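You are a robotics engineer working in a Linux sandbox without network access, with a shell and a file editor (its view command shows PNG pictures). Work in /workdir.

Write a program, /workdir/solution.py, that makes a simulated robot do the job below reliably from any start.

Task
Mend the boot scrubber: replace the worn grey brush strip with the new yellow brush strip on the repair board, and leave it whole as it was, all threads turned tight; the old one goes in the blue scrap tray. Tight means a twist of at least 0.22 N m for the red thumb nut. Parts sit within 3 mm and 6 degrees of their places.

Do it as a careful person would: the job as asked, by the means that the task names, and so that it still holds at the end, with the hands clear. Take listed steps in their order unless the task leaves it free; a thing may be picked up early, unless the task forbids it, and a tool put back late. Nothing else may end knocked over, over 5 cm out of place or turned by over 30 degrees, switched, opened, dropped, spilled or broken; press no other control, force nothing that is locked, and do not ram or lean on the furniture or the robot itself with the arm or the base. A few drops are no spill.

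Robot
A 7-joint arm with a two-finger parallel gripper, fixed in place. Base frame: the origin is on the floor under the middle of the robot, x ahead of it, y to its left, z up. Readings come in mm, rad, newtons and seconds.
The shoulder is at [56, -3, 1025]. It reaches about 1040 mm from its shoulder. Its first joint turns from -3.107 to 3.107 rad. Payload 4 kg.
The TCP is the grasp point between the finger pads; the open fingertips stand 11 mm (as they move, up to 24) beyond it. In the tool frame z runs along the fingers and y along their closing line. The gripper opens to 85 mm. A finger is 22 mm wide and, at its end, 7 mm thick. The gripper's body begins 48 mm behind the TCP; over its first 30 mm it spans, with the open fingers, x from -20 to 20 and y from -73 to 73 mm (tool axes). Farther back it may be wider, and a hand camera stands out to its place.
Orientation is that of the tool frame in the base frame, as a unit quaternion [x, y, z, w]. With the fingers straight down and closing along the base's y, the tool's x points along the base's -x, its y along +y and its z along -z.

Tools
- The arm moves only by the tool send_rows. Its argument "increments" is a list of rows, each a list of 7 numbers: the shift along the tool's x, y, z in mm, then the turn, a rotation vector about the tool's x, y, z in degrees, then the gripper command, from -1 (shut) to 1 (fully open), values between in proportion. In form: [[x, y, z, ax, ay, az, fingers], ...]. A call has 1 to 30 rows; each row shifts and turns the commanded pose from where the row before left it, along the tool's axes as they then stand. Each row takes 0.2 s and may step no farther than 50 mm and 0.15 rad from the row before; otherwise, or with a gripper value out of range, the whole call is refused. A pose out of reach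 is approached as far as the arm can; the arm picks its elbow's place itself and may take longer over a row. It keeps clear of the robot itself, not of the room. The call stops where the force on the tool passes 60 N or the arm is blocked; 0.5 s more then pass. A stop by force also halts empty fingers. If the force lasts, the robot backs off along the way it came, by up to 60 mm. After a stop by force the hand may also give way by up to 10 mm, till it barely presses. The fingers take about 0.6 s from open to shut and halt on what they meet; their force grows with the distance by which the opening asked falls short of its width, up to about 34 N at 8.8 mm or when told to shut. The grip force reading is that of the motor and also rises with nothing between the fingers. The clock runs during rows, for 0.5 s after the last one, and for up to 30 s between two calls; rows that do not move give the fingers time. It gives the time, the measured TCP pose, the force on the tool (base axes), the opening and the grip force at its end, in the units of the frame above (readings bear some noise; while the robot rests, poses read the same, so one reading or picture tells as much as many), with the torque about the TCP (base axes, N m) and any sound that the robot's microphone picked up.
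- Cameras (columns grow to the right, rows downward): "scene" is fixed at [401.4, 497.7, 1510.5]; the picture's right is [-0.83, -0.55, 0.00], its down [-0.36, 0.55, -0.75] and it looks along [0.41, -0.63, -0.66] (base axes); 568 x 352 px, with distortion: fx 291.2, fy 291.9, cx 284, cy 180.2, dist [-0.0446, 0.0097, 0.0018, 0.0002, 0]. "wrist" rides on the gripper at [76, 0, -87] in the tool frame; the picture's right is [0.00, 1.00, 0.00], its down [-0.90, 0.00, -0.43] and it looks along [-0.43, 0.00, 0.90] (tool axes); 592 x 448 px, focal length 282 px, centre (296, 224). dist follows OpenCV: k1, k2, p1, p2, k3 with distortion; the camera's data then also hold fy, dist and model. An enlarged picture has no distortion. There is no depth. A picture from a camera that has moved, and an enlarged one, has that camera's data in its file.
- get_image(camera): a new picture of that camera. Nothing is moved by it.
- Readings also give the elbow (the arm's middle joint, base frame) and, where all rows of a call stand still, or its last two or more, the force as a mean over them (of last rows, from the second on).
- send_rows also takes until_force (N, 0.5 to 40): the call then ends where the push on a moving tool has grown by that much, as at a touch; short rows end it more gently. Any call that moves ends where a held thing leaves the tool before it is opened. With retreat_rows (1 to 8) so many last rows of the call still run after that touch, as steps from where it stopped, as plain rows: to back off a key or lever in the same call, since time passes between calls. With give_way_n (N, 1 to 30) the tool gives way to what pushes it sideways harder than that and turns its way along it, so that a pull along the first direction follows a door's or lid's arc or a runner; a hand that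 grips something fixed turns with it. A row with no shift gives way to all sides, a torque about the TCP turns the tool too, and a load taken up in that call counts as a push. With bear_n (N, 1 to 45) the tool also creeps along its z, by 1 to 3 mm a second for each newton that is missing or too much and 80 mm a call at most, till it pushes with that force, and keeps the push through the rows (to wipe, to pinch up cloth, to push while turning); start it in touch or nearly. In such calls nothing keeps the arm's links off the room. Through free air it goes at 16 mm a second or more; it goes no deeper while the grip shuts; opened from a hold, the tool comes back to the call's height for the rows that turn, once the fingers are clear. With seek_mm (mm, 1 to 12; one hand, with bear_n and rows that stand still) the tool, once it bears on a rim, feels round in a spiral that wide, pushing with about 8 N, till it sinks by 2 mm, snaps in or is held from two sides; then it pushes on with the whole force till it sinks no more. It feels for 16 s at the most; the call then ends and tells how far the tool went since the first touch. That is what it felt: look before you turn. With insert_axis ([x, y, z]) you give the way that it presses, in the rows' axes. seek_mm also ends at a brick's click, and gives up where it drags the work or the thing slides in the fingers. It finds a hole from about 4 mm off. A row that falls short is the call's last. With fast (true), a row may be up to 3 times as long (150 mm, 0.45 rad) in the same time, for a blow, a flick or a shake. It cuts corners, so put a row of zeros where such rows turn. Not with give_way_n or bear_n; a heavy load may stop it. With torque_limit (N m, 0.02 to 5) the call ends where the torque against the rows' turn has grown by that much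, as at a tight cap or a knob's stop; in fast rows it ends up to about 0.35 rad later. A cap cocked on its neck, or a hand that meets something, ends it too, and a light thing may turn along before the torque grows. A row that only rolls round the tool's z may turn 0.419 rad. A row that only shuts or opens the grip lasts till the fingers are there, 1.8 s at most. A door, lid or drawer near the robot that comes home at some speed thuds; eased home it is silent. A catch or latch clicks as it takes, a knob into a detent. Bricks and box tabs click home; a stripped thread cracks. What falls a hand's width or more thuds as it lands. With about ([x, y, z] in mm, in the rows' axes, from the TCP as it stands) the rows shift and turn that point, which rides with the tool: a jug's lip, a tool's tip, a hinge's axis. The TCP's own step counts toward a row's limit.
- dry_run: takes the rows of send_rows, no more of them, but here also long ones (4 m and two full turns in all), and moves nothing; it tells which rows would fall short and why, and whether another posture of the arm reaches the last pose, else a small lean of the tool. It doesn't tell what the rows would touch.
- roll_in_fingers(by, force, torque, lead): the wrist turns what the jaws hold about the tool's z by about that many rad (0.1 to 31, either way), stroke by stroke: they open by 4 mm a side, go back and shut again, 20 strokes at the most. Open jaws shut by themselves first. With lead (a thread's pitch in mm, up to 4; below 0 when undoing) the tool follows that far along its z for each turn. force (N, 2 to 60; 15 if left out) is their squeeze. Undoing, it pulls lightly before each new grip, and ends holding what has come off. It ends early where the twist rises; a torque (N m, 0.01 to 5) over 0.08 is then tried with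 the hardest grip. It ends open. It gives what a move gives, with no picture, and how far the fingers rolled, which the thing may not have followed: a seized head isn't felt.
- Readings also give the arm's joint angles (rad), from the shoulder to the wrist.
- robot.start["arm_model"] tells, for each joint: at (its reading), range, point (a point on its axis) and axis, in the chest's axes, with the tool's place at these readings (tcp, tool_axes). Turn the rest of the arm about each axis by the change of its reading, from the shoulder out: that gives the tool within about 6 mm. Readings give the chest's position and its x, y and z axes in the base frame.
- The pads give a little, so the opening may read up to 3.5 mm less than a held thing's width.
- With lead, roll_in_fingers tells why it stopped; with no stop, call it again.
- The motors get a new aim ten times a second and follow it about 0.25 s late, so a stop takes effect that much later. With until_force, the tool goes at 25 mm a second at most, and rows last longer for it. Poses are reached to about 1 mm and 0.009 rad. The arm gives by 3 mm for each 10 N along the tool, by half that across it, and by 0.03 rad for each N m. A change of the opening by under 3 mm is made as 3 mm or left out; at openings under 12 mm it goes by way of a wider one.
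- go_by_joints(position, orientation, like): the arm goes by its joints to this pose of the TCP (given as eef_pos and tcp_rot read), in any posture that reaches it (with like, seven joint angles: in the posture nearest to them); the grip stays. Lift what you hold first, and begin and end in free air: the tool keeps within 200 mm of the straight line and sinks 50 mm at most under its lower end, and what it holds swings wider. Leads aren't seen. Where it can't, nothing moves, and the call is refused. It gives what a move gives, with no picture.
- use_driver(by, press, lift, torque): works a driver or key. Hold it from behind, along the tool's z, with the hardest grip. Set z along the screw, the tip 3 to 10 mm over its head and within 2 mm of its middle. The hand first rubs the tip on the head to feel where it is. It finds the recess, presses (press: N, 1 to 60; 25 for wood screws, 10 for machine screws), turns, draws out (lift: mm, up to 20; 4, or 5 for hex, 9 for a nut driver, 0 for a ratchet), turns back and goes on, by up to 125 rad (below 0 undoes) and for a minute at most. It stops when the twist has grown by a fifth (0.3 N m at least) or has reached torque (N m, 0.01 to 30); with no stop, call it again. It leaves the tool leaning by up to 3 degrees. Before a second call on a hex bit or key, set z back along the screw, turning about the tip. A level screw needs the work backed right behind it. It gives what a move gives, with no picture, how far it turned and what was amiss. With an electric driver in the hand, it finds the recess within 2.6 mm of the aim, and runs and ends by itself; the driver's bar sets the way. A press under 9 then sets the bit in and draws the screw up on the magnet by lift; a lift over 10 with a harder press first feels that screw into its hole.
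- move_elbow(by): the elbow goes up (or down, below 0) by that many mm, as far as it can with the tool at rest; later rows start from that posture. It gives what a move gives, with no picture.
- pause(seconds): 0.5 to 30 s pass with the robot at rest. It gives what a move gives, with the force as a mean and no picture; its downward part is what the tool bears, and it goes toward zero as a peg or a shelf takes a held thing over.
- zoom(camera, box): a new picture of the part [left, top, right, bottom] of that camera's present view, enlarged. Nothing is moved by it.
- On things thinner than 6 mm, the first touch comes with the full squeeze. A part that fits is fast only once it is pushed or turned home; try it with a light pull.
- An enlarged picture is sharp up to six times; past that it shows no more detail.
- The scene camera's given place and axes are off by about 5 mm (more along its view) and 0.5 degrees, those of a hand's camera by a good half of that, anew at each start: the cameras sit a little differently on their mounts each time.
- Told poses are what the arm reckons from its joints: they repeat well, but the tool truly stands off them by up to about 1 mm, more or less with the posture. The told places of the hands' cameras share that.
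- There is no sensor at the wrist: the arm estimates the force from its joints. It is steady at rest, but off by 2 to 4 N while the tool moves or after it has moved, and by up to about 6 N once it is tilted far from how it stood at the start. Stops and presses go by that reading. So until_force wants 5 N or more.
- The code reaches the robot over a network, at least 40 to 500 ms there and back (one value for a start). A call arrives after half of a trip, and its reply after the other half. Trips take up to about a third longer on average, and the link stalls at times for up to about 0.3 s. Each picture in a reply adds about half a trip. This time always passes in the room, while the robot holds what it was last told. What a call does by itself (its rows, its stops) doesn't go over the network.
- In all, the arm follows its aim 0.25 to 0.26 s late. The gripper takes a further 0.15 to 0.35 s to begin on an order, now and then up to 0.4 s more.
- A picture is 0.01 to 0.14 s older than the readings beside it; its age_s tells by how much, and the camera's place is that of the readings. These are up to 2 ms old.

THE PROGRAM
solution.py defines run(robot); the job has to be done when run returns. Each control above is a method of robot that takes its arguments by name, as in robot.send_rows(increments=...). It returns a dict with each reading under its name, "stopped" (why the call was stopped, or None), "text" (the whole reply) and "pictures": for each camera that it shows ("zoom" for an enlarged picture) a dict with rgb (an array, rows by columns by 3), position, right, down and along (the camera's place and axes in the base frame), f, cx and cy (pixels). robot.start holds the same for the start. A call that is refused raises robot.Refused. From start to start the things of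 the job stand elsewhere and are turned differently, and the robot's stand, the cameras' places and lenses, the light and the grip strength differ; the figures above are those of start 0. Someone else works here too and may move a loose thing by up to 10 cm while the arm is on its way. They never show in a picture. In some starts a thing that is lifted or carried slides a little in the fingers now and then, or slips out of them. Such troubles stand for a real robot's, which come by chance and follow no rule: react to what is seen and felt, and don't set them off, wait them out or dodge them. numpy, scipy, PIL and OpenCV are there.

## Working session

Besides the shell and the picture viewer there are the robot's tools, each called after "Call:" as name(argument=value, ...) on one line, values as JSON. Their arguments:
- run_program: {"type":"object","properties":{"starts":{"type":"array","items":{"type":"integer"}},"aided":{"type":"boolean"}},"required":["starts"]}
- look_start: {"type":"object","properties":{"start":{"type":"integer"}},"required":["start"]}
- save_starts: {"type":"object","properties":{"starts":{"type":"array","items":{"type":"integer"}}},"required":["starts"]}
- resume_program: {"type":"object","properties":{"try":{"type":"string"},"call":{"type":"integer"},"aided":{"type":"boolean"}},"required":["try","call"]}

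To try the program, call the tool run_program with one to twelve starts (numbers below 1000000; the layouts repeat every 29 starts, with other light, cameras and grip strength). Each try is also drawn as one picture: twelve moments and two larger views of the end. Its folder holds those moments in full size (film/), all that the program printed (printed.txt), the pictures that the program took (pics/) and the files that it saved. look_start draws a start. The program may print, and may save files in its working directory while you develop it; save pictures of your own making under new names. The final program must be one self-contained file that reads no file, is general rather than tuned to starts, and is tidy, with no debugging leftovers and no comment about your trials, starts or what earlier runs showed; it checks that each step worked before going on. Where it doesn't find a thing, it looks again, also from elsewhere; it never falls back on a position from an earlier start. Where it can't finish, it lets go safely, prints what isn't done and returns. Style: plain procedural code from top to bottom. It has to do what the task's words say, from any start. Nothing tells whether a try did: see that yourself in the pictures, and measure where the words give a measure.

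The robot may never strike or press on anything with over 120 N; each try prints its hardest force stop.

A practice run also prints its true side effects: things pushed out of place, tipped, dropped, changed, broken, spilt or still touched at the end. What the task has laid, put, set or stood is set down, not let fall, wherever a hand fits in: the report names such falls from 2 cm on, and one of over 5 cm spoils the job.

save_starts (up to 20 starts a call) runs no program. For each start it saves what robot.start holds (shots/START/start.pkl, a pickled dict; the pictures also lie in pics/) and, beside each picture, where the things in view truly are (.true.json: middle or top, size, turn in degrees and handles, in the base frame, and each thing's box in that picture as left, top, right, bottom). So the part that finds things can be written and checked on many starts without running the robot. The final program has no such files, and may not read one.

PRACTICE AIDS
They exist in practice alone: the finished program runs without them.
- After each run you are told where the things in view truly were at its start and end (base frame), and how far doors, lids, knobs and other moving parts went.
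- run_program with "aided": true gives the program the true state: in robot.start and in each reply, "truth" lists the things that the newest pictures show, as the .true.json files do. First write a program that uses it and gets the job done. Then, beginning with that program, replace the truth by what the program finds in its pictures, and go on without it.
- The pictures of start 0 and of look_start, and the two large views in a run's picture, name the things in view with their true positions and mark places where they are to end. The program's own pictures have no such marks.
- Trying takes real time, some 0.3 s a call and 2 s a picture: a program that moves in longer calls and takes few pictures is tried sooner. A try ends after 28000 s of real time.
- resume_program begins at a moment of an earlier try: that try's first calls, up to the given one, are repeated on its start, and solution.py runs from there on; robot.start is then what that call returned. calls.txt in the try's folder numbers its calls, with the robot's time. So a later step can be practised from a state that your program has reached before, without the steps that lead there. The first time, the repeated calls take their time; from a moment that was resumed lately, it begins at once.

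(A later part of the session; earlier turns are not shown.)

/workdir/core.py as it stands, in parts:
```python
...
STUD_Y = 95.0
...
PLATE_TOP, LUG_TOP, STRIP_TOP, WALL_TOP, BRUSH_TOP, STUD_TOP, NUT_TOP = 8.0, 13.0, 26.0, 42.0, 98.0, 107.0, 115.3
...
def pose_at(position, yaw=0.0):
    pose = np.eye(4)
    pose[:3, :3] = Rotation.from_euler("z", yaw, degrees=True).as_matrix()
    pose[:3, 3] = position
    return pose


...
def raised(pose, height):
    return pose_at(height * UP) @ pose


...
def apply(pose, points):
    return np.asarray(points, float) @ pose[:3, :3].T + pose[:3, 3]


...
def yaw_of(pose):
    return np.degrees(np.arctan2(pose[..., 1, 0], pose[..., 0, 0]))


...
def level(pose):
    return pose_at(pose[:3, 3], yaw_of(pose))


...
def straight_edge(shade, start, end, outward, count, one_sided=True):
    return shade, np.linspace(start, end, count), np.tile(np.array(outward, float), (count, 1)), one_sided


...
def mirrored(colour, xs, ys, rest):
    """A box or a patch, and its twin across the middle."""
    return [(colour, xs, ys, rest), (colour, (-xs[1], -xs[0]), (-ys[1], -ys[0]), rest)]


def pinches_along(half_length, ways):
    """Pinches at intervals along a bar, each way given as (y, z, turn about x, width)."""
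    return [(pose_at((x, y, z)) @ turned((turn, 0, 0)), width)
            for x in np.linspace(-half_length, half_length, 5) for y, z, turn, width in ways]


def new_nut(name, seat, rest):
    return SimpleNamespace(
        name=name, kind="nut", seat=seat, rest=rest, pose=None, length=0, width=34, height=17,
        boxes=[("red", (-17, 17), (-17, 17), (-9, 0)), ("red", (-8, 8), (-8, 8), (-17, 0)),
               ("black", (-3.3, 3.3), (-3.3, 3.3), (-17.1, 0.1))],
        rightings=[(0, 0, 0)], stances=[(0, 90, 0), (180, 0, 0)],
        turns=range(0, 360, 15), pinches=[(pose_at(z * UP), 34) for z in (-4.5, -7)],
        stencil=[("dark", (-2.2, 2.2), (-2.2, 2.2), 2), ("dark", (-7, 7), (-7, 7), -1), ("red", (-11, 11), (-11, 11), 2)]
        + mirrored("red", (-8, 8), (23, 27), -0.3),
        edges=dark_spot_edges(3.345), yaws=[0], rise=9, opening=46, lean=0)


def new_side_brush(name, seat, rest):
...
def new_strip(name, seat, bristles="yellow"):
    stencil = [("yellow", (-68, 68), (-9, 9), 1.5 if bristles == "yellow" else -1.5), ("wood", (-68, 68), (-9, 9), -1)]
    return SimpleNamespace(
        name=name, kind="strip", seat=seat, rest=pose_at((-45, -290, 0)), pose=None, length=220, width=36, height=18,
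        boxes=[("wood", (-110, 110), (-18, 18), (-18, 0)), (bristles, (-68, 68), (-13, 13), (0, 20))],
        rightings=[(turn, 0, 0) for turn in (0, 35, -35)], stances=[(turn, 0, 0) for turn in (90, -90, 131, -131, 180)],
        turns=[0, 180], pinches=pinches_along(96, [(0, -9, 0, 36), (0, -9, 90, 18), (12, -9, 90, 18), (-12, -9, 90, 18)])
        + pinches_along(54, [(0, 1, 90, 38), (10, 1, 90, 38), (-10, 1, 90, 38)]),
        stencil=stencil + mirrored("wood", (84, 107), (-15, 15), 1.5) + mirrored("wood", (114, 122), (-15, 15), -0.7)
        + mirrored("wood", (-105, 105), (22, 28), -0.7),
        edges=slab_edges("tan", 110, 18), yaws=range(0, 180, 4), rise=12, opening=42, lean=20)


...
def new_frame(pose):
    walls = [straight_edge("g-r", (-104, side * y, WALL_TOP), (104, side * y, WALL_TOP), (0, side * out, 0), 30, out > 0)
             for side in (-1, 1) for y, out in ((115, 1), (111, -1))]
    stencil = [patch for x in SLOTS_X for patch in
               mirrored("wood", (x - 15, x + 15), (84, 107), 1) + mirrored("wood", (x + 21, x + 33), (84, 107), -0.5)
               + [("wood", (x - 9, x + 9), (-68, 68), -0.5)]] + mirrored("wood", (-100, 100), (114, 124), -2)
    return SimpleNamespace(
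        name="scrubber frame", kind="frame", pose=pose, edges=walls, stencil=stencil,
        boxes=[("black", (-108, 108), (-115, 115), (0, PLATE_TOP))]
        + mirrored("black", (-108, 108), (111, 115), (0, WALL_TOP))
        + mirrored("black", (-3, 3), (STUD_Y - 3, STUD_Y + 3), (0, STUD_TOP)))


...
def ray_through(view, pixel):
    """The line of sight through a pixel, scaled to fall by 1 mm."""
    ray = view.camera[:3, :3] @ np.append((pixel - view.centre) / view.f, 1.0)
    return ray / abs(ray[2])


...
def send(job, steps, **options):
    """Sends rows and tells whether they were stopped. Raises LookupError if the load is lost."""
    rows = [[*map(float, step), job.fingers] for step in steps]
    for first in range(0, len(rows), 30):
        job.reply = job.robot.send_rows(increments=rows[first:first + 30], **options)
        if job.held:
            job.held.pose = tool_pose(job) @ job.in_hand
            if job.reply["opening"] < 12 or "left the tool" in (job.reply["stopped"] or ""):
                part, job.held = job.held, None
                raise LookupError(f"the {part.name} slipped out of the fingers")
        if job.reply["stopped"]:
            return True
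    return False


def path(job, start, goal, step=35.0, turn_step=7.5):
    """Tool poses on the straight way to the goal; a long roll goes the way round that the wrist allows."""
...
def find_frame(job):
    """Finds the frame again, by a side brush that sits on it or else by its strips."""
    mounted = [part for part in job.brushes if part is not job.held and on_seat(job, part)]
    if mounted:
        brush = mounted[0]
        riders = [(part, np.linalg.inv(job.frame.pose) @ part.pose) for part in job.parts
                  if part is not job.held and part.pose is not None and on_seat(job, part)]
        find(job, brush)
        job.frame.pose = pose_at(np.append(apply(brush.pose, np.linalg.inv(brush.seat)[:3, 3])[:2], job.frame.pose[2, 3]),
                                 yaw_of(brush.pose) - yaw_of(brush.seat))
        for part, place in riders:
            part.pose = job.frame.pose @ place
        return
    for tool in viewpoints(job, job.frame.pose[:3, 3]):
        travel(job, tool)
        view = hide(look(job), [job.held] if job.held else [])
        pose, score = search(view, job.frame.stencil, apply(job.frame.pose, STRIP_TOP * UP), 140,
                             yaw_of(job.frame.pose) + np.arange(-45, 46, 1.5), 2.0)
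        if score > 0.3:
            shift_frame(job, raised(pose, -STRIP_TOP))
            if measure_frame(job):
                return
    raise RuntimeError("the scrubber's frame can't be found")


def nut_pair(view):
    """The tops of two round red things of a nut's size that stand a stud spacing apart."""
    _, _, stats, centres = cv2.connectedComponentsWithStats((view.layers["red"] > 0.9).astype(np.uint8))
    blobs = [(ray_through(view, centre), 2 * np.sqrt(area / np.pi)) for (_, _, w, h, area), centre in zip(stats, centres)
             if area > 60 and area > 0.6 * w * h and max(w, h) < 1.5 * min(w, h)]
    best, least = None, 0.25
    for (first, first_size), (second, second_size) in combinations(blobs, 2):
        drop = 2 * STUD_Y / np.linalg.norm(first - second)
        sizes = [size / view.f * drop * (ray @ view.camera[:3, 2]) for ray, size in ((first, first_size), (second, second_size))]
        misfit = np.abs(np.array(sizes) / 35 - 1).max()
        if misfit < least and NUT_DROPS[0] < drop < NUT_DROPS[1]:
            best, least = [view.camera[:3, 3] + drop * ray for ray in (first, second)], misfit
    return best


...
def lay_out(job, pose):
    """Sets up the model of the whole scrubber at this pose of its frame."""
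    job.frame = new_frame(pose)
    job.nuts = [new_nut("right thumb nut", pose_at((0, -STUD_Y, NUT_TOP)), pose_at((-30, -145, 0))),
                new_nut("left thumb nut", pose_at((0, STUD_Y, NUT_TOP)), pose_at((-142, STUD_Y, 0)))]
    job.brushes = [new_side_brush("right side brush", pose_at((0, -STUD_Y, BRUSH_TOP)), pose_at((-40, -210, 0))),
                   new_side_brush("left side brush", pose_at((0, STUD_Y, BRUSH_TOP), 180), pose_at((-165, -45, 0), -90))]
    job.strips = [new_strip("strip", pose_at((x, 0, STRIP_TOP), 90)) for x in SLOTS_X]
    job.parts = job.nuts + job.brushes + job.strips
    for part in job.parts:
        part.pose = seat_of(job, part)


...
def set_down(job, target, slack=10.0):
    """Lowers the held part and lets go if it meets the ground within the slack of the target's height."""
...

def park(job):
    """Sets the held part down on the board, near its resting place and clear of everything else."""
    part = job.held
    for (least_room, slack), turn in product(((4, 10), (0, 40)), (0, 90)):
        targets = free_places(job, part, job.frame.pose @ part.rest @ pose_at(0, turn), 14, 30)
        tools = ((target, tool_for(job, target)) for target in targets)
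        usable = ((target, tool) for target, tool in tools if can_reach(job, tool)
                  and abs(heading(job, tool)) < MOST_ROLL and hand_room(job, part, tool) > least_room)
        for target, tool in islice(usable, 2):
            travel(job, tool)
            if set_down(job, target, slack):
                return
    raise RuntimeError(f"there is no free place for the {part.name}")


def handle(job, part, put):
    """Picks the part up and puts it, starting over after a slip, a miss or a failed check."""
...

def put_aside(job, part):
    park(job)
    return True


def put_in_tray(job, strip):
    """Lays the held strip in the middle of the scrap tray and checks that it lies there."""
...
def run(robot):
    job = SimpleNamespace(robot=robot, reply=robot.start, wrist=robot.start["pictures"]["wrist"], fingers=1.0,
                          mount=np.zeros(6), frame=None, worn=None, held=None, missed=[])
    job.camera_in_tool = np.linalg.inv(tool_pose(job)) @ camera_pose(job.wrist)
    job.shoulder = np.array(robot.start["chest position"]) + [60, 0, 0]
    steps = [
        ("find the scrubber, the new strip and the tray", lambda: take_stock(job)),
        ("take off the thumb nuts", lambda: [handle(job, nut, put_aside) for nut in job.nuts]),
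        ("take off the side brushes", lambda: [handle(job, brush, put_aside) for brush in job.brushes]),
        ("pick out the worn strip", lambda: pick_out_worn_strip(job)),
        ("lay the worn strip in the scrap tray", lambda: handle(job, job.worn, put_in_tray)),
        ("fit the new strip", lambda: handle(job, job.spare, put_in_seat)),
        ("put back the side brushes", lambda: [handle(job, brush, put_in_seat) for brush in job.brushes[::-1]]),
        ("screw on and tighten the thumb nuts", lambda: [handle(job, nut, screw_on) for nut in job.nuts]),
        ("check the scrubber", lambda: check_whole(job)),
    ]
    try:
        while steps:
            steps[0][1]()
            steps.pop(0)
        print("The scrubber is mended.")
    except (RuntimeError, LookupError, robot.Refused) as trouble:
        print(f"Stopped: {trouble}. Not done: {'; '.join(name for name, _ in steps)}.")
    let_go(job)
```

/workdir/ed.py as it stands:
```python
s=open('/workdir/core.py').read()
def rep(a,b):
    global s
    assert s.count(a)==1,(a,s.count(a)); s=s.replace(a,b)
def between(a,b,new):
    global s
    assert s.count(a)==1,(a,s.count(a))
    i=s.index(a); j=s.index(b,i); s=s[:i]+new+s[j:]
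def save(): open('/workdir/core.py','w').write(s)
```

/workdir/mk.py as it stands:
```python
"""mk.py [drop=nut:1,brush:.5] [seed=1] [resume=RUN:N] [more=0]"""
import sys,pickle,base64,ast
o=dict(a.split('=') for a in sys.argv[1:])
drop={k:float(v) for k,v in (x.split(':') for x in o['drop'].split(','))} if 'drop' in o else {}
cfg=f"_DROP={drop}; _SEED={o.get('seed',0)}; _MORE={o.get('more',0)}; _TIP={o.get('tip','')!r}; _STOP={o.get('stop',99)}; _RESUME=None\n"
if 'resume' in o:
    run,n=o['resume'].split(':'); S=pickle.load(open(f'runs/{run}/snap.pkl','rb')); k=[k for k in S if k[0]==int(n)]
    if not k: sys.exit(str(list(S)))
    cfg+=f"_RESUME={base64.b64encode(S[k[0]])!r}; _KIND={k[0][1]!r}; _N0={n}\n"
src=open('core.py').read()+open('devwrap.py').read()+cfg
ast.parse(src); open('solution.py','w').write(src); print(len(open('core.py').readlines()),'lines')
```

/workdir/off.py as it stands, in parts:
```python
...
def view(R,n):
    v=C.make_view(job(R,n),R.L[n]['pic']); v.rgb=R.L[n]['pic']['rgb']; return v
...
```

```bash
cd /workdir; cat > tmp/e.py <<'EOF'
import sys; sys.path.insert(0,'/workdir')
from ed import *
rep('''        stencil=[("dark", (-2.2, 2.2), (-2.2, 2.2), 2), ("dark", (-7, 7), (-7, 7), -1), ("red", (-11, 11), (-11, 11), 2)]
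        + mirrored("red", (-8, 8), (23, 27), -0.3),
''','''        stencil=[("dark", (-2.2, 2.2), (-2.2, 2.2), 2), ("dark", (-7, 7), (-7, 7), -1),
                 ("red", (-11, 11), (-11, 11), 2)] + mirrored("red", (-8, 8), (23, 27), -0.3),
''')
rep('''        turns=[0, 180], pinches=pinches_along(96,''','''        turns=[0, 180],
        pinches=pinches_along(96,''')
rep('''    walls = [straight_edge("g-r", (-104, side * y, WALL_TOP), (104, side * y, WALL_TOP), (0, side * out, 0), 30, out > 0)
             for side in (-1, 1) for y, out in ((115, 1), (111, -1))]
''','''    walls = [straight_edge("g-r", (-104, y, WALL_TOP), (104, y, WALL_TOP), (0, out, 0), 30, out * y > 0)
             for y, out in ((-115, -1), (-111, 1), (115, 1), (111, -1))]
''')
rep('''        job.frame.pose = pose_at(np.append(apply(brush.pose, np.linalg.inv(brush.seat)[:3, 3])[:2], job.frame.pose[2, 3]),
                                 yaw_of(brush.pose) - yaw_of(brush.seat))
''','''        pose = level(brush.pose) @ np.linalg.inv(brush.seat)
        job.frame.pose = raised(pose, job.frame.pose[2, 3] - pose[2, 3])
''')
between('''    blobs = [(ray_through(view, centre), 2''','''        misfit = np.abs''','''    blobs = [(ray_through(view, centre), 2 * np.sqrt(area / np.pi))
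             for (_, _, w, h, area), centre in zip(stats, centres)
             if area > 60 and area > 0.6 * w * h and max(w, h) < 1.5 * min(w, h)]
    best, least = None, 0.25
    for pair in combinations(blobs, 2):
        (first, _), (second, _) = pair
        drop = 2 * STUD_Y / np.linalg.norm(first - second)
        sizes = [size / view.f * drop * (ray @ view.camera[:3, 2]) for ray, size in pair]
''')
rep('''    job.brushes = [new_side_brush("right side brush", pose_at((0, -STUD_Y, BRUSH_TOP)), pose_at((-40, -210, 0))),
                   new_side_brush("left side brush", pose_at((0, STUD_Y, BRUSH_TOP), 180), pose_at((-165, -45, 0), -90))]
''','''    job.brushes = [
        new_side_brush("right side brush", pose_at((0, -STUD_Y, BRUSH_TOP)), pose_at((-40, -210, 0))),
        new_side_brush("left side brush", pose_at((0, STUD_Y, BRUSH_TOP), 180), pose_at((-165, -45, 0), -90))]
''')
rep('''def park(job):
    """Sets the held part down on the board, near its resting place and clear of everything else."""
    part = job.held
''','''def park(job, part):
    """Sets the held part down on the board, near its resting place and clear of everything else."""
''')
rep('''            if set_down(job, target, slack):
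                return
''','''            if set_down(job, target, slack):
                return True
''')
rep('''            if job.held:
                park(job)
        except LookupError as mishap:''','''            if job.held:
                park(job, part)
        except LookupError as mishap:''')
rep('''def put_aside(job, part):
    park(job)
    return True


''','')
rep('''        if job.held:
            park(job)
''','''        if job.held:
            park(job, job.held)
''')
rep('handle(job, nut, put_aside)','handle(job, nut, park)')
rep('handle(job, brush, put_aside)','handle(job, brush, park)')
save()
EOF
python3 tmp/e.py; sed -i 's/put_aside/park/' devwrap.py; awk 'length>120' core.py; python3 mk.py; python3 -c "
print([s for s in range(144,200) if s%29 in (7,17,21,4,22,28)])
used=list(range(100,124)); print(sorted(set(range(29))-{s%29 for s in used}))"
```

```text
1577 lines
[144, 149, 152, 162, 166, 167, 173, 178, 181, 191, 195, 196]
[8, 9, 10, 11, 12]
```

Call:
run_program(starts=[144,145,146,147,148,149,152,153,154,155,156,157], aided=true)

```text
start 144: the program ran to its end; ended at 1050 s after 576 calls; force stops 0; side effects: none; picture: runs/041_start144/film.png
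truly, at the start (base frame, mm): yellow brush strip middle [619.0, -190.0, 786.0], turned -90.0 degrees; yellow brush strip middle [675.0, -15.0, 778.0], turned 0.0 degrees; yellow brush strip middle [727.0, -190.0, 786.0], turned -90.0 degrees; yellow brush strip middle [781.0, -190.0, 786.0], turned -90.0 degrees; black side brush middle [700.0, -106.0, 821.0], turned -90.0 degrees; black side brush middle [700.0, -275.0, 821.0], turned 90.0 degrees; red thumb nut middle [700.0, -95.0, 865.0], turned -90.0 degrees; red thumb nut middle [700.0, -285.0, 865.0], turned -90.0 degrees; worn grey brush strip middle [673.0, -190.0, 785.0], turned -90.0 degrees; scrap tray top [675.0, 88.0, 763.0], turned -90.0 degrees
truly, at the end (base frame, mm): yellow brush strip middle [619.0, -190.0, 786.0], turned -90.0 degrees; yellow brush strip middle [674.0, -191.0, 786.0], turned -90.0 degrees; yellow brush strip middle [727.0, -190.0, 786.0], turned -90.0 degrees; yellow brush strip middle [781.0, -190.0, 786.0], turned -90.0 degrees; black side brush middle [701.0, -106.0, 821.0], turned -90.0 degrees; black side brush middle [701.0, -275.0, 821.0], turned 90.0 degrees; red thumb nut middle [700.0, -95.0, 865.0], turned -120.0 degrees; red thumb nut middle [700.0, -285.0, 865.0], turned 91.0 degrees; worn grey brush strip middle [675.0, 87.0, 781.0], turned 0.0 degrees; scrap tray top [675.0, 88.0, 763.0], turned -90.0 degrees; boot scrubber frame middle [700.0, -190.0, 813.0], turned -90.0 degrees; repair board middle [675.0, -190.0, 754.0], turned -90.0 degrees; blue scrap tray middle [675.0, 88.0, 774.0], turned -90.0 degrees
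Trying again: the new strip slipped out of the fingers.
Trying again: the right side brush slipped out of the fingers.
The right thumb nut is tight at about 0.46 N m.
The left thumb nut is tight at about 0.48 N m.
The scrubber is mended.
calls 576 time 1050.2

start 145: the program ran to its end; ended at 902 s after 513 calls; force stops 0; side effects: none; picture: runs/041_start145/film.png
truly, at the start (base frame, mm): yellow brush strip middle [569.0, -190.0, 786.0], turned -90.0 degrees; yellow brush strip middle [625.0, -15.0, 778.0], turned 0.0 degrees; yellow brush strip middle [677.0, -190.0, 786.0], turned -90.0 degrees; yellow brush strip middle [731.0, -190.0, 786.0], turned -90.0 degrees; black side brush middle [650.0, -106.0, 821.0], turned -90.0 degrees; black side brush middle [650.0, -275.0, 821.0], turned 90.0 degrees; red thumb nut middle [650.0, -95.0, 865.0], turned -90.0 degrees; red thumb nut middle [650.0, -285.0, 865.0], turned -90.0 degrees; worn grey brush strip middle [623.0, -190.0, 785.0], turned -90.0 degrees; scrap tray top [625.0, 88.0, 763.0], turned -90.0 degrees; blue scrap tray middle [625.0, 88.0, 774.0], turned -90.0 degrees; yellow duster middle [548.0, 279.0, 767.0], its own corners [[456.0, 313.0, 751.0], [458.0, 230.0, 759.0], [640.0, 277.0, 751.0], [559.0, 384.0, 751.0]], 28% lying open
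truly, at the end (base frame, mm): yellow brush strip middle [570.0, -190.0, 786.0], turned -90.0 degrees; yellow brush strip middle [624.0, -190.0, 786.0], turned -90.0 degrees; yellow brush strip middle [678.0, -190.0, 786.0], turned -90.0 degrees; yellow brush strip middle [732.0, -190.0, 786.0], turned -90.0 degrees; black side brush middle [650.0, -106.0, 821.0], turned -90.0 degrees; black side brush middle [651.0, -274.0, 821.0], turned 90.0 degrees; red thumb nut middle [651.0, -95.0, 865.0], turned 154.0 degrees; red thumb nut middle [651.0, -285.0, 865.0], turned 106.0 degrees; worn grey brush strip middle [626.0, 87.0, 781.0], turned 0.0 degrees; scrap tray top [625.0, 88.0, 763.0], turned -90.0 degrees; boot scrubber frame middle [651.0, -190.0, 813.0], turned -90.0 degrees; repair board middle [625.0, -190.0, 754.0], turned -90.0 degrees; blue scrap tray middle [625.0, 88.0, 774.0], turned -90.0 degrees
The right thumb nut is tight at about 0.43 N m.
The left thumb nut is tight at about 0.47 N m.
The scrubber is mended.
calls 513 time 901.7

start 146: the program ran to its end; ended at 859 s after 511 calls; force stops 0; side effects: none; picture: runs/041_start146/film.png
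truly, at the start (base frame, mm): yellow brush strip middle [519.0, -40.0, 786.0], turned -90.0 degrees; yellow brush strip middle [584.0, 129.0, 778.0], turned -167.0 degrees; yellow brush strip middle [627.0, -40.0, 786.0], turned -90.0 degrees; yellow brush strip middle [681.0, -40.0, 786.0], turned -90.0 degrees; black side brush middle [600.0, 44.0, 821.0], turned -90.0 degrees; black side brush middle [600.0, -125.0, 821.0], turned 90.0 degrees; red thumb nut middle [600.0, 55.0, 865.0], turned -90.0 degrees; red thumb nut middle [600.0, -135.0, 865.0], turned -90.0 degrees; worn grey brush strip middle [573.0, -40.0, 785.0], turned -90.0 degrees; scrap tray top [575.0, 238.0, 763.0], turned -90.0 degrees; blue scrap tray middle [575.0, 238.0, 774.0], turned -90.0 degrees; boot scrubber frame middle [600.0, -40.0, 813.0], turned -90.0 degrees; repair board middle [575.0, -40.0, 754.0], turned -90.0 degrees; yellow duster middle [498.0, 429.0, 767.0], its own corners [[406.0, 463.0, 751.0], [409.0, 380.0, 759.0], [590.0, 427.0, 751.0], [509.0, 534.0, 751.0]], 28% lying open
truly, at the end (base frame, mm): yellow brush strip middle [519.0, -39.0, 786.0], turned -90.0 degrees; yellow brush strip middle [574.0, -40.0, 786.0], turned 90.0 degrees; yellow brush strip middle [627.0, -40.0, 786.0], turned -90.0 degrees; yellow brush strip middle [682.0, -40.0, 786.0], turned -90.0 degrees; black side brush middle [601.0, 45.0, 821.0], turned -90.0 degrees; black side brush middle [601.0, -124.0, 821.0], turned 90.0 degrees; red thumb nut middle [600.0, 55.0, 865.0], turned 111.0 degrees; red thumb nut middle [600.0, -135.0, 865.0], turned -127.0 degrees; worn grey brush strip middle [574.0, 238.0, 781.0], turned 0.0 degrees; scrap tray top [575.0, 238.0, 763.0], turned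 -90.0 degrees; boot scrubber frame middle [600.0, -40.0, 813.0], turned -90.0 degrees; repair board middle [575.0, -40.0, 754.0], turned -90.0 degrees; blue scrap tray middle [575.0, 238.0, 774.0], turned -90.0 degrees
The right thumb nut is tight at about 0.45 N m.
The left thumb nut is tight at about 0.42 N m.
The scrubber is mended.
calls 511 time 859.4

start 147: the program ran to its end; ended at 1036 s after 546 calls; force stops 0; side effects: none; picture: runs/041_start147/film.png
truly, at the start (base frame, mm): yellow brush strip middle [619.0, -140.0, 786.0], turned -90.0 degrees; yellow brush strip middle [675.0, 35.0, 778.0], turned 0.0 degrees; yellow brush strip middle [727.0, -140.0, 786.0], turned -90.0 degrees; yellow brush strip middle [781.0, -140.0, 786.0], turned -90.0 degrees; black side brush middle [700.0, -56.0, 821.0], turned -90.0 degrees; black side brush middle [700.0, -225.0, 821.0], turned 90.0 degrees; red thumb nut middle [700.0, -45.0, 865.0], turned -90.0 degrees; red thumb nut middle [700.0, -235.0, 865.0], turned -90.0 degrees; worn grey brush strip middle [673.0, -140.0, 785.0], turned -90.0 degrees; scrap tray top [675.0, 138.0, 763.0], turned -90.0 degrees; blue scrap tray middle [675.0, 138.0, 774.0], turned -90.0 degrees; yellow duster middle [598.0, 329.0, 767.0], its own corners [[506.0, 363.0, 751.0], [508.0, 280.0, 759.0], [690.0, 327.0, 751.0], [609.0, 434.0, 751.0]], 28% lying open
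truly, at the end (base frame, mm): yellow brush strip middle [618.0, -140.0, 786.0], turned -90.0 degrees; yellow brush strip middle [673.0, -140.0, 786.0], turned -90.0 degrees; yellow brush strip middle [726.0, -140.0, 786.0], turned -90.0 degrees; yellow brush strip middle [781.0, -140.0, 786.0], turned -90.0 degrees; black side brush middle [699.0, -56.0, 821.0], turned -90.0 degrees; black side brush middle [699.0, -224.0, 821.0], turned 90.0 degrees; red thumb nut middle [700.0, -45.0, 865.0], turned -135.0 degrees; red thumb nut middle [699.0, -235.0, 865.0], turned 99.0 degrees; worn grey brush strip middle [674.0, 138.0, 781.0], turned 0.0 degrees; scrap tray top [675.0, 138.0, 763.0], turned -90.0 degrees; boot scrubber frame middle [699.0, -140.0, 813.0], turned -90.0 degrees; repair board middle [675.0, -140.0, 754.0], turned -90.0 degrees; blue scrap tray middle [675.0, 138.0, 774.0], turned -90.0 degrees
The right thumb nut is tight at about 0.43 N m.
The left thumb nut is tight at about 0.49 N m.
The scrubber is mended.
calls 546 time 1035.7

start 148: the program ran to its end; ended at 904 s after 505 calls; force stops 0; side effects: none; picture: runs/041_start148/film.png
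truly, at the start (base frame, mm): yellow brush strip middle [569.0, -40.0, 786.0], turned -90.0 degrees; yellow brush strip middle [604.0, 111.0, 778.0], turned -178.0 degrees; yellow brush strip middle [677.0, -40.0, 786.0], turned -90.0 degrees; yellow brush strip middle [731.0, -40.0, 786.0], turned -90.0 degrees; black side brush middle [650.0, 44.0, 821.0], turned -90.0 degrees; black side brush middle [650.0, -125.0, 821.0], turned 90.0 degrees; red thumb nut middle [650.0, 55.0, 865.0], turned -90.0 degrees; red thumb nut middle [650.0, -135.0, 865.0], turned -90.0 degrees; worn grey brush strip middle [623.0, -40.0, 785.0], turned -90.0 degrees; scrap tray top [625.0, 238.0, 763.0], turned -90.0 degrees
truly, at the end (base frame, mm): yellow brush strip middle [569.0, -40.0, 786.0], turned -90.0 degrees; yellow brush strip middle [623.0, -40.0, 786.0], turned 90.0 degrees; yellow brush strip middle [677.0, -40.0, 786.0], turned -90.0 degrees; yellow brush strip middle [731.0, -40.0, 786.0], turned -90.0 degrees; black side brush middle [650.0, 44.0, 821.0], turned -90.0 degrees; black side brush middle [651.0, -126.0, 821.0], turned 90.0 degrees; red thumb nut middle [650.0, 55.0, 865.0], turned 104.0 degrees; red thumb nut middle [650.0, -135.0, 865.0], turned -143.0 degrees; worn grey brush strip middle [626.0, 238.0, 781.0], turned 0.0 degrees; scrap tray top [625.0, 238.0, 763.0], turned -90.0 degrees; boot scrubber frame middle [650.0, -40.0, 813.0], turned -90.0 degrees; repair board middle [625.0, -40.0, 754.0], turned -90.0 degrees; blue scrap tray middle [625.0, 238.0, 774.0], turned -90.0 degrees
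The right thumb nut is tight at about 0.45 N m.
The left thumb nut is tight at about 0.45 N m.
The scrubber is mended.
calls 505 time 903.8

start 149: the program ran to its end; ended at 1084 s after 509 calls; force stops 0; side effects: none; picture: runs/041_start149/film.png
truly, at the start (base frame, mm): yellow brush strip middle [619.0, -190.0, 786.0], turned -90.0 degrees; yellow brush strip middle [596.0, -2.0, 778.0], turned -6.0 degrees; yellow brush strip middle [727.0, -190.0, 786.0], turned -90.0 degrees; yellow brush strip middle [781.0, -190.0, 786.0], turned -90.0 degrees; black side brush middle [700.0, -106.0, 821.0], turned -90.0 degrees; black side brush middle [700.0, -275.0, 821.0], turned 90.0 degrees; red thumb nut middle [700.0, -95.0, 865.0], turned -90.0 degrees; red thumb nut middle [700.0, -285.0, 865.0], turned -90.0 degrees; worn grey brush strip middle [673.0, -190.0, 785.0], turned -90.0 degrees; scrap tray top [675.0, 88.0, 763.0], turned -90.0 degrees
truly, at the end (base frame, mm): yellow brush strip middle [619.0, -190.0, 786.0], turned -90.0 degrees; yellow brush strip middle [674.0, -191.0, 786.0], turned -90.0 degrees; yellow brush strip middle [728.0, -191.0, 786.0], turned -90.0 degrees; yellow brush strip middle [781.0, -191.0, 786.0], turned -90.0 degrees; black side brush middle [701.0, -106.0, 821.0], turned -90.0 degrees; black side brush middle [701.0, -275.0, 821.0], turned 90.0 degrees; red thumb nut middle [701.0, -96.0, 865.0], turned -115.0 degrees; red thumb nut middle [700.0, -286.0, 865.0], turned 102.0 degrees; worn grey brush strip middle [675.0, 87.0, 781.0], turned 0.0 degrees; scrap tray top [676.0, 88.0, 763.0], turned -90.0 degrees; boot scrubber frame middle [700.0, -191.0, 813.0], turned -90.0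 degrees; repair board middle [676.0, -190.0, 754.0], turned -90.0 degrees; blue scrap tray middle [676.0, 88.0, 774.0], turned -90.0 degrees
The right thumb nut is tight at about 0.45 N m.
The left thumb nut is tight at about 0.48 N m.
The scrubber is mended.
calls 509 time 1084.2

start 152: the program ran to its end; ended at 958 s after 496 calls; force stops 0; side effects: none; picture: runs/041_start152/film.png
truly, at the start (base frame, mm): yellow brush strip middle [669.0, -90.0, 786.0], turned -90.0 degrees; yellow brush strip middle [637.0, 82.0, 778.0], turned -11.0 degrees; yellow brush strip middle [777.0, -90.0, 786.0], turned -90.0 degrees; yellow brush strip middle [831.0, -90.0, 786.0], turned -90.0 degrees; black side brush middle [750.0, -5.0, 821.0], turned -90.0 degrees; black side brush middle [750.0, -175.0, 821.0], turned 90.0 degrees; red thumb nut middle [750.0, 5.0, 865.0], turned -90.0 degrees; red thumb nut middle [750.0, -185.0, 865.0], turned -90.0 degrees; worn grey brush strip middle [723.0, -90.0, 785.0], turned -90.0 degrees; scrap tray top [725.0, 188.0, 763.0], turned -90.0 degrees; repair board middle [725.0, -90.0, 754.0], turned -90.0 degrees
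truly, at the end (base frame, mm): yellow brush strip middle [668.0, -90.0, 786.0], turned -90.0 degrees; yellow brush strip middle [722.0, -91.0, 786.0], turned -90.0 degrees; yellow brush strip middle [776.0, -91.0, 786.0], turned -90.0 degrees; yellow brush strip middle [830.0, -91.0, 786.0], turned -90.0 degrees; black side brush middle [749.0, -7.0, 821.0], turned -90.0 degrees; black side brush middle [749.0, -175.0, 821.0], turned 90.0 degrees; red thumb nut middle [749.0, 5.0, 865.0], turned -113.0 degrees; red thumb nut middle [749.0, -185.0, 865.0], turned -150.0 degrees; worn grey brush strip middle [727.0, 188.0, 781.0], turned 0.0 degrees; scrap tray top [724.0, 188.0, 763.0], turned -90.0 degrees; boot scrubber frame middle [749.0, -90.0, 813.0], turned -90.0 degrees; repair board middle [724.0, -90.0, 754.0], turned -90.0 degrees; blue scrap tray middle [724.0, 188.0, 774.0], turned -90.0 degrees
The right thumb nut is tight at about 0.48 N m.
The left thumb nut is tight at about 0.43 N m.
The scrubber is mended.
calls 496 time 958.4

start 153: the program ran to its end; ended at 882 s after 501 calls; force stops 0; side effects: none; picture: runs/041_start153/film.png
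truly, at the start (base frame, mm): yellow brush strip middle [569.0, -190.0, 786.0], turned -90.0 degrees; yellow brush strip middle [625.0, -15.0, 778.0], turned 0.0 degrees; yellow brush strip middle [677.0, -190.0, 786.0], turned -90.0 degrees; yellow brush strip middle [731.0, -190.0, 786.0], turned -90.0 degrees; black side brush middle [650.0, -106.0, 821.0], turned -90.0 degrees; black side brush middle [650.0, -275.0, 821.0], turned 90.0 degrees; red thumb nut middle [650.0, -95.0, 865.0], turned -90.0 degrees; red thumb nut middle [650.0, -285.0, 865.0], turned -90.0 degrees; worn grey brush strip middle [623.0, -190.0, 785.0], turned -90.0 degrees; scrap tray top [625.0, 88.0, 763.0], turned -90.0 degrees
truly, at the end (base frame, mm): yellow brush strip middle [569.0, -190.0, 786.0], turned -90.0 degrees; yellow brush strip middle [624.0, -191.0, 786.0], turned -90.0 degrees; yellow brush strip middle [677.0, -190.0, 786.0], turned -90.0 degrees; yellow brush strip middle [731.0, -190.0, 786.0], turned -90.0 degrees; black side brush middle [650.0, -106.0, 821.0], turned -90.0 degrees; black side brush middle [651.0, -275.0, 821.0], turned 90.0 degrees; red thumb nut middle [650.0, -95.0, 865.0], turned 137.0 degrees; red thumb nut middle [650.0, -285.0, 865.0], turned 102.0 degrees; worn grey brush strip middle [625.0, 88.0, 781.0], turned 0.0 degrees; scrap tray top [625.0, 88.0, 763.0], turned -90.0 degrees; boot scrubber frame middle [650.0, -190.0, 813.0], turned -90.0 degrees; repair board middle [625.0, -190.0, 754.0], turned -90.0 degrees; blue scrap tray middle [625.0, 88.0, 774.0], turned -90.0 degrees
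The right thumb nut is tight at about 0.44 N m.
The left thumb nut is tight at about 0.51 N m.
The scrubber is mended.
calls 501 time 882.3

start 154: the program ran to its end; ended at 1001 s after 511 calls; force stops 0; side effects: none; picture: runs/041_start154/film.png
truly, at the start (base frame, mm): yellow brush strip middle [569.0, -140.0, 786.0], turned -90.0 degrees; yellow brush strip middle [541.0, 60.0, 778.0], turned -178.0 degrees; yellow brush strip middle [677.0, -140.0, 786.0], turned -90.0 degrees; yellow brush strip middle [731.0, -140.0, 786.0], turned -90.0 degrees; black side brush middle [650.0, -56.0, 821.0], turned -90.0 degrees; black side brush middle [650.0, -225.0, 821.0], turned 90.0 degrees; red thumb nut middle [650.0, -45.0, 865.0], turned -90.0 degrees; red thumb nut middle [650.0, -235.0, 865.0], turned -90.0 degrees; worn grey brush strip middle [623.0, -140.0, 785.0], turned -90.0 degrees; scrap tray top [625.0, 138.0, 763.0], turned -90.0 degrees; blue scrap tray middle [625.0, 138.0, 774.0], turned -90.0 degrees; yellow duster middle [548.0, 329.0, 767.0], its own corners [[456.0, 363.0, 751.0], [458.0, 280.0, 759.0], [640.0, 327.0, 751.0], [559.0, 434.0, 751.0]], 28% lying open; black polish lid middle [760.0, 260.0, 764.0], turned -80.0 degrees
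truly, at the end (base frame, mm): yellow brush strip middle [568.0, -140.0, 786.0], turned -90.0 degrees; yellow brush strip middle [623.0, -140.0, 786.0], turned 90.0 degrees; yellow brush strip middle [677.0, -140.0, 786.0], turned -90.0 degrees; yellow brush strip middle [731.0, -140.0, 786.0], turned -90.0 degrees; black side brush middle [650.0, -55.0, 821.0], turned -90.0 degrees; black side brush middle [650.0, -224.0, 821.0], turned 90.0 degrees; red thumb nut middle [650.0, -45.0, 865.0], turned -133.0 degrees; red thumb nut middle [649.0, -235.0, 865.0], turned 94.0 degrees; worn grey brush strip middle [624.0, 138.0, 781.0], turned 0.0 degrees; scrap tray top [625.0, 138.0, 763.0], turned -90.0 degrees; boot scrubber frame middle [650.0, -140.0, 813.0], turned -90.0 degrees; repair board middle [625.0, -140.0, 754.0], turned -90.0 degrees; blue scrap tray middle [625.0, 138.0, 774.0], turned -90.0 degrees
The right thumb nut is tight at about 0.52 N m.
The left thumb nut is tight at about 0.47 N m.
The scrubber is mended.
calls 511 time 1000.6

start 155: the program ran to its end; ended at 949 s after 620 calls; force stops 0; side effects: none; picture: runs/041_start155/film.png
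truly, at the start (base frame, mm): yellow brush strip middle [569.0, -140.0, 786.0], turned -90.0 degrees; yellow brush strip middle [625.0, 35.0, 778.0], turned 0.0 degrees; yellow brush strip middle [677.0, -140.0, 786.0], turned -90.0 degrees; yellow brush strip middle [731.0, -140.0, 786.0], turned -90.0 degrees; black side brush middle [650.0, -56.0, 821.0], turned -90.0 degrees; black side brush middle [650.0, -225.0, 821.0], turned 90.0 degrees; red thumb nut middle [650.0, -45.0, 865.0], turned -90.0 degrees; red thumb nut middle [650.0, -235.0, 865.0], turned -90.0 degrees; worn grey brush strip middle [623.0, -140.0, 785.0], turned -90.0 degrees; scrap tray top [625.0, 138.0, 763.0], turned -90.0 degrees; repair board middle [625.0, -140.0, 754.0], turned -90.0 degrees; boot scrubber frame middle [650.0, -140.0, 813.0], turned -90.0 degrees
truly, at the end (base frame, mm): yellow brush strip middle [569.0, -140.0, 786.0], turned -90.0 degrees; yellow brush strip middle [624.0, -140.0, 786.0], turned -90.0 degrees; yellow brush strip middle [678.0, -140.0, 786.0], turned -90.0 degrees; yellow brush strip middle [731.0, -140.0, 786.0], turned -90.0 degrees; black side brush middle [650.0, -56.0, 821.0], turned -90.0 degrees; black side brush middle [650.0, -225.0, 821.0], turned 90.0 degrees; red thumb nut middle [650.0, -45.0, 865.0], turned -122.0 degrees; red thumb nut middle [650.0, -235.0, 865.0], turned 101.0 degrees; worn grey brush strip middle [626.0, 137.0, 781.0], turned 0.0 degrees; scrap tray top [625.0, 138.0, 763.0], turned -90.0 degrees; boot scrubber frame middle [650.0, -140.0, 813.0], turned -90.0 degrees; repair board middle [625.0, -140.0, 754.0], turned -90.0 degrees; blue scrap tray middle [625.0, 138.0, 774.0], turned -90.0 degrees
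Trying again: the right side brush slipped out of the fingers.
The right thumb nut is tight at about 0.43 N m.
The left thumb nut is tight at about 0.59 N m.
The scrubber is mended.
calls 620 time 949.1

start 156: the program ran to its end; ended at 1410 s after 709 calls; force stops 0; side effects: none; picture: runs/041_start156/film.png
truly, at the start (base frame, mm): yellow brush strip middle [569.0, -140.0, 786.0], turned -90.0 degrees; yellow brush strip middle [625.0, 35.0, 778.0], turned 0.0 degrees; yellow brush strip middle [677.0, -140.0, 786.0], turned -90.0 degrees; yellow brush strip middle [731.0, -140.0, 786.0], turned -90.0 degrees; black side brush middle [650.0, -56.0, 821.0], turned -90.0 degrees; black side brush middle [650.0, -225.0, 821.0], turned 90.0 degrees; red thumb nut middle [650.0, -45.0, 865.0], turned -90.0 degrees; red thumb nut middle [650.0, -235.0, 865.0], turned -90.0 degrees; worn grey brush strip middle [623.0, -140.0, 785.0], turned -90.0 degrees; scrap tray top [625.0, 138.0, 763.0], turned -90.0 degrees; blue scrap tray middle [625.0, 138.0, 774.0], turned -90.0 degrees; yellow duster middle [548.0, 329.0, 767.0], its own corners [[456.0, 363.0, 751.0], [458.0, 280.0, 759.0], [640.0, 327.0, 751.0], [559.0, 434.0, 751.0]], 28% lying open
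truly, at the end (base frame, mm): yellow brush strip middle [570.0, -140.0, 786.0], turned -90.0 degrees; yellow brush strip middle [624.0, -141.0, 786.0], turned -90.0 degrees; yellow brush strip middle [678.0, -141.0, 786.0], turned -90.0 degrees; yellow brush strip middle [732.0, -141.0, 786.0], turned -90.0 degrees; black side brush middle [651.0, -56.0, 821.0], turned -90.0 degrees; black side brush middle [650.0, -225.0, 821.0], turned 89.0 degrees; red thumb nut middle [651.0, -46.0, 865.0], turned 150.0 degrees; red thumb nut middle [650.0, -236.0, 865.0], turned 146.0 degrees; worn grey brush strip middle [626.0, 137.0, 781.0], turned 0.0 degrees; scrap tray top [626.0, 138.0, 763.0], turned -90.0 degrees; boot scrubber frame middle [651.0, -141.0, 813.0], turned -90.0 degrees; repair board middle [626.0, -140.0, 754.0], turned -90.0 degrees; blue scrap tray middle [626.0, 138.0, 774.0], turned -90.0 degrees
Trying again: the right thumb nut slipped out of the fingers.
Trying again: the right thumb nut slipped out of the fingers.
The right thumb nut is tight at about 0.42 N m.
The left thumb nut is tight at about 0.64 N m.
The scrubber is mended.
calls 709 time 1409.6

start 157: the program ran to its end; ended at 895 s after 503 calls; force stops 0; side effects: none; picture: runs/041_start157/film.png
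truly, at the start (base frame, mm): yellow brush strip middle [569.0, -40.0, 786.0], turned -90.0 degrees; yellow brush strip middle [625.0, 135.0, 778.0], turned 0.0 degrees; yellow brush strip middle [677.0, -40.0, 786.0], turned -90.0 degrees; yellow brush strip middle [731.0, -40.0, 786.0], turned -90.0 degrees; black side brush middle [650.0, 44.0, 821.0], turned -90.0 degrees; black side brush middle [650.0, -125.0, 821.0], turned 90.0 degrees; red thumb nut middle [650.0, 55.0, 865.0], turned -90.0 degrees; red thumb nut middle [650.0, -135.0, 865.0], turned -90.0 degrees; worn grey brush strip middle [623.0, -40.0, 785.0], turned -90.0 degrees; scrap tray top [625.0, 238.0, 763.0], turned -90.0 degrees
truly, at the end (base frame, mm): yellow brush strip middle [569.0, -41.0, 786.0], turned -90.0 degrees; yellow brush strip middle [624.0, -40.0, 786.0], turned -90.0 degrees; yellow brush strip middle [678.0, -41.0, 786.0], turned -90.0 degrees; yellow brush strip middle [731.0, -41.0, 786.0], turned -90.0 degrees; black side brush middle [651.0, 44.0, 821.0], turned -90.0 degrees; black side brush middle [651.0, -124.0, 821.0], turned 90.0 degrees; red thumb nut middle [650.0, 54.0, 865.0], turned 107.0 degrees; red thumb nut middle [650.0, -136.0, 865.0], turned -150.0 degrees; worn grey brush strip middle [625.0, 237.0, 781.0], turned 0.0 degrees; scrap tray top [625.0, 238.0, 763.0], turned -90.0 degrees; boot scrubber frame middle [650.0, -41.0, 813.0], turned -90.0 degrees; repair board middle [625.0, -40.0, 754.0], turned -90.0 degrees; blue scrap tray middle [625.0, 238.0, 774.0], turned -90.0 degrees
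The right thumb nut is tight at about 0.53 N m.
The left thumb nut is tight at about 0.49 N m.
The scrubber is mended.
calls 503 time 894.8
```

```bash
cd /workdir; cp core.py solution.py; cp core.py tmp/core_v41.py
```

```text
(no output)
```

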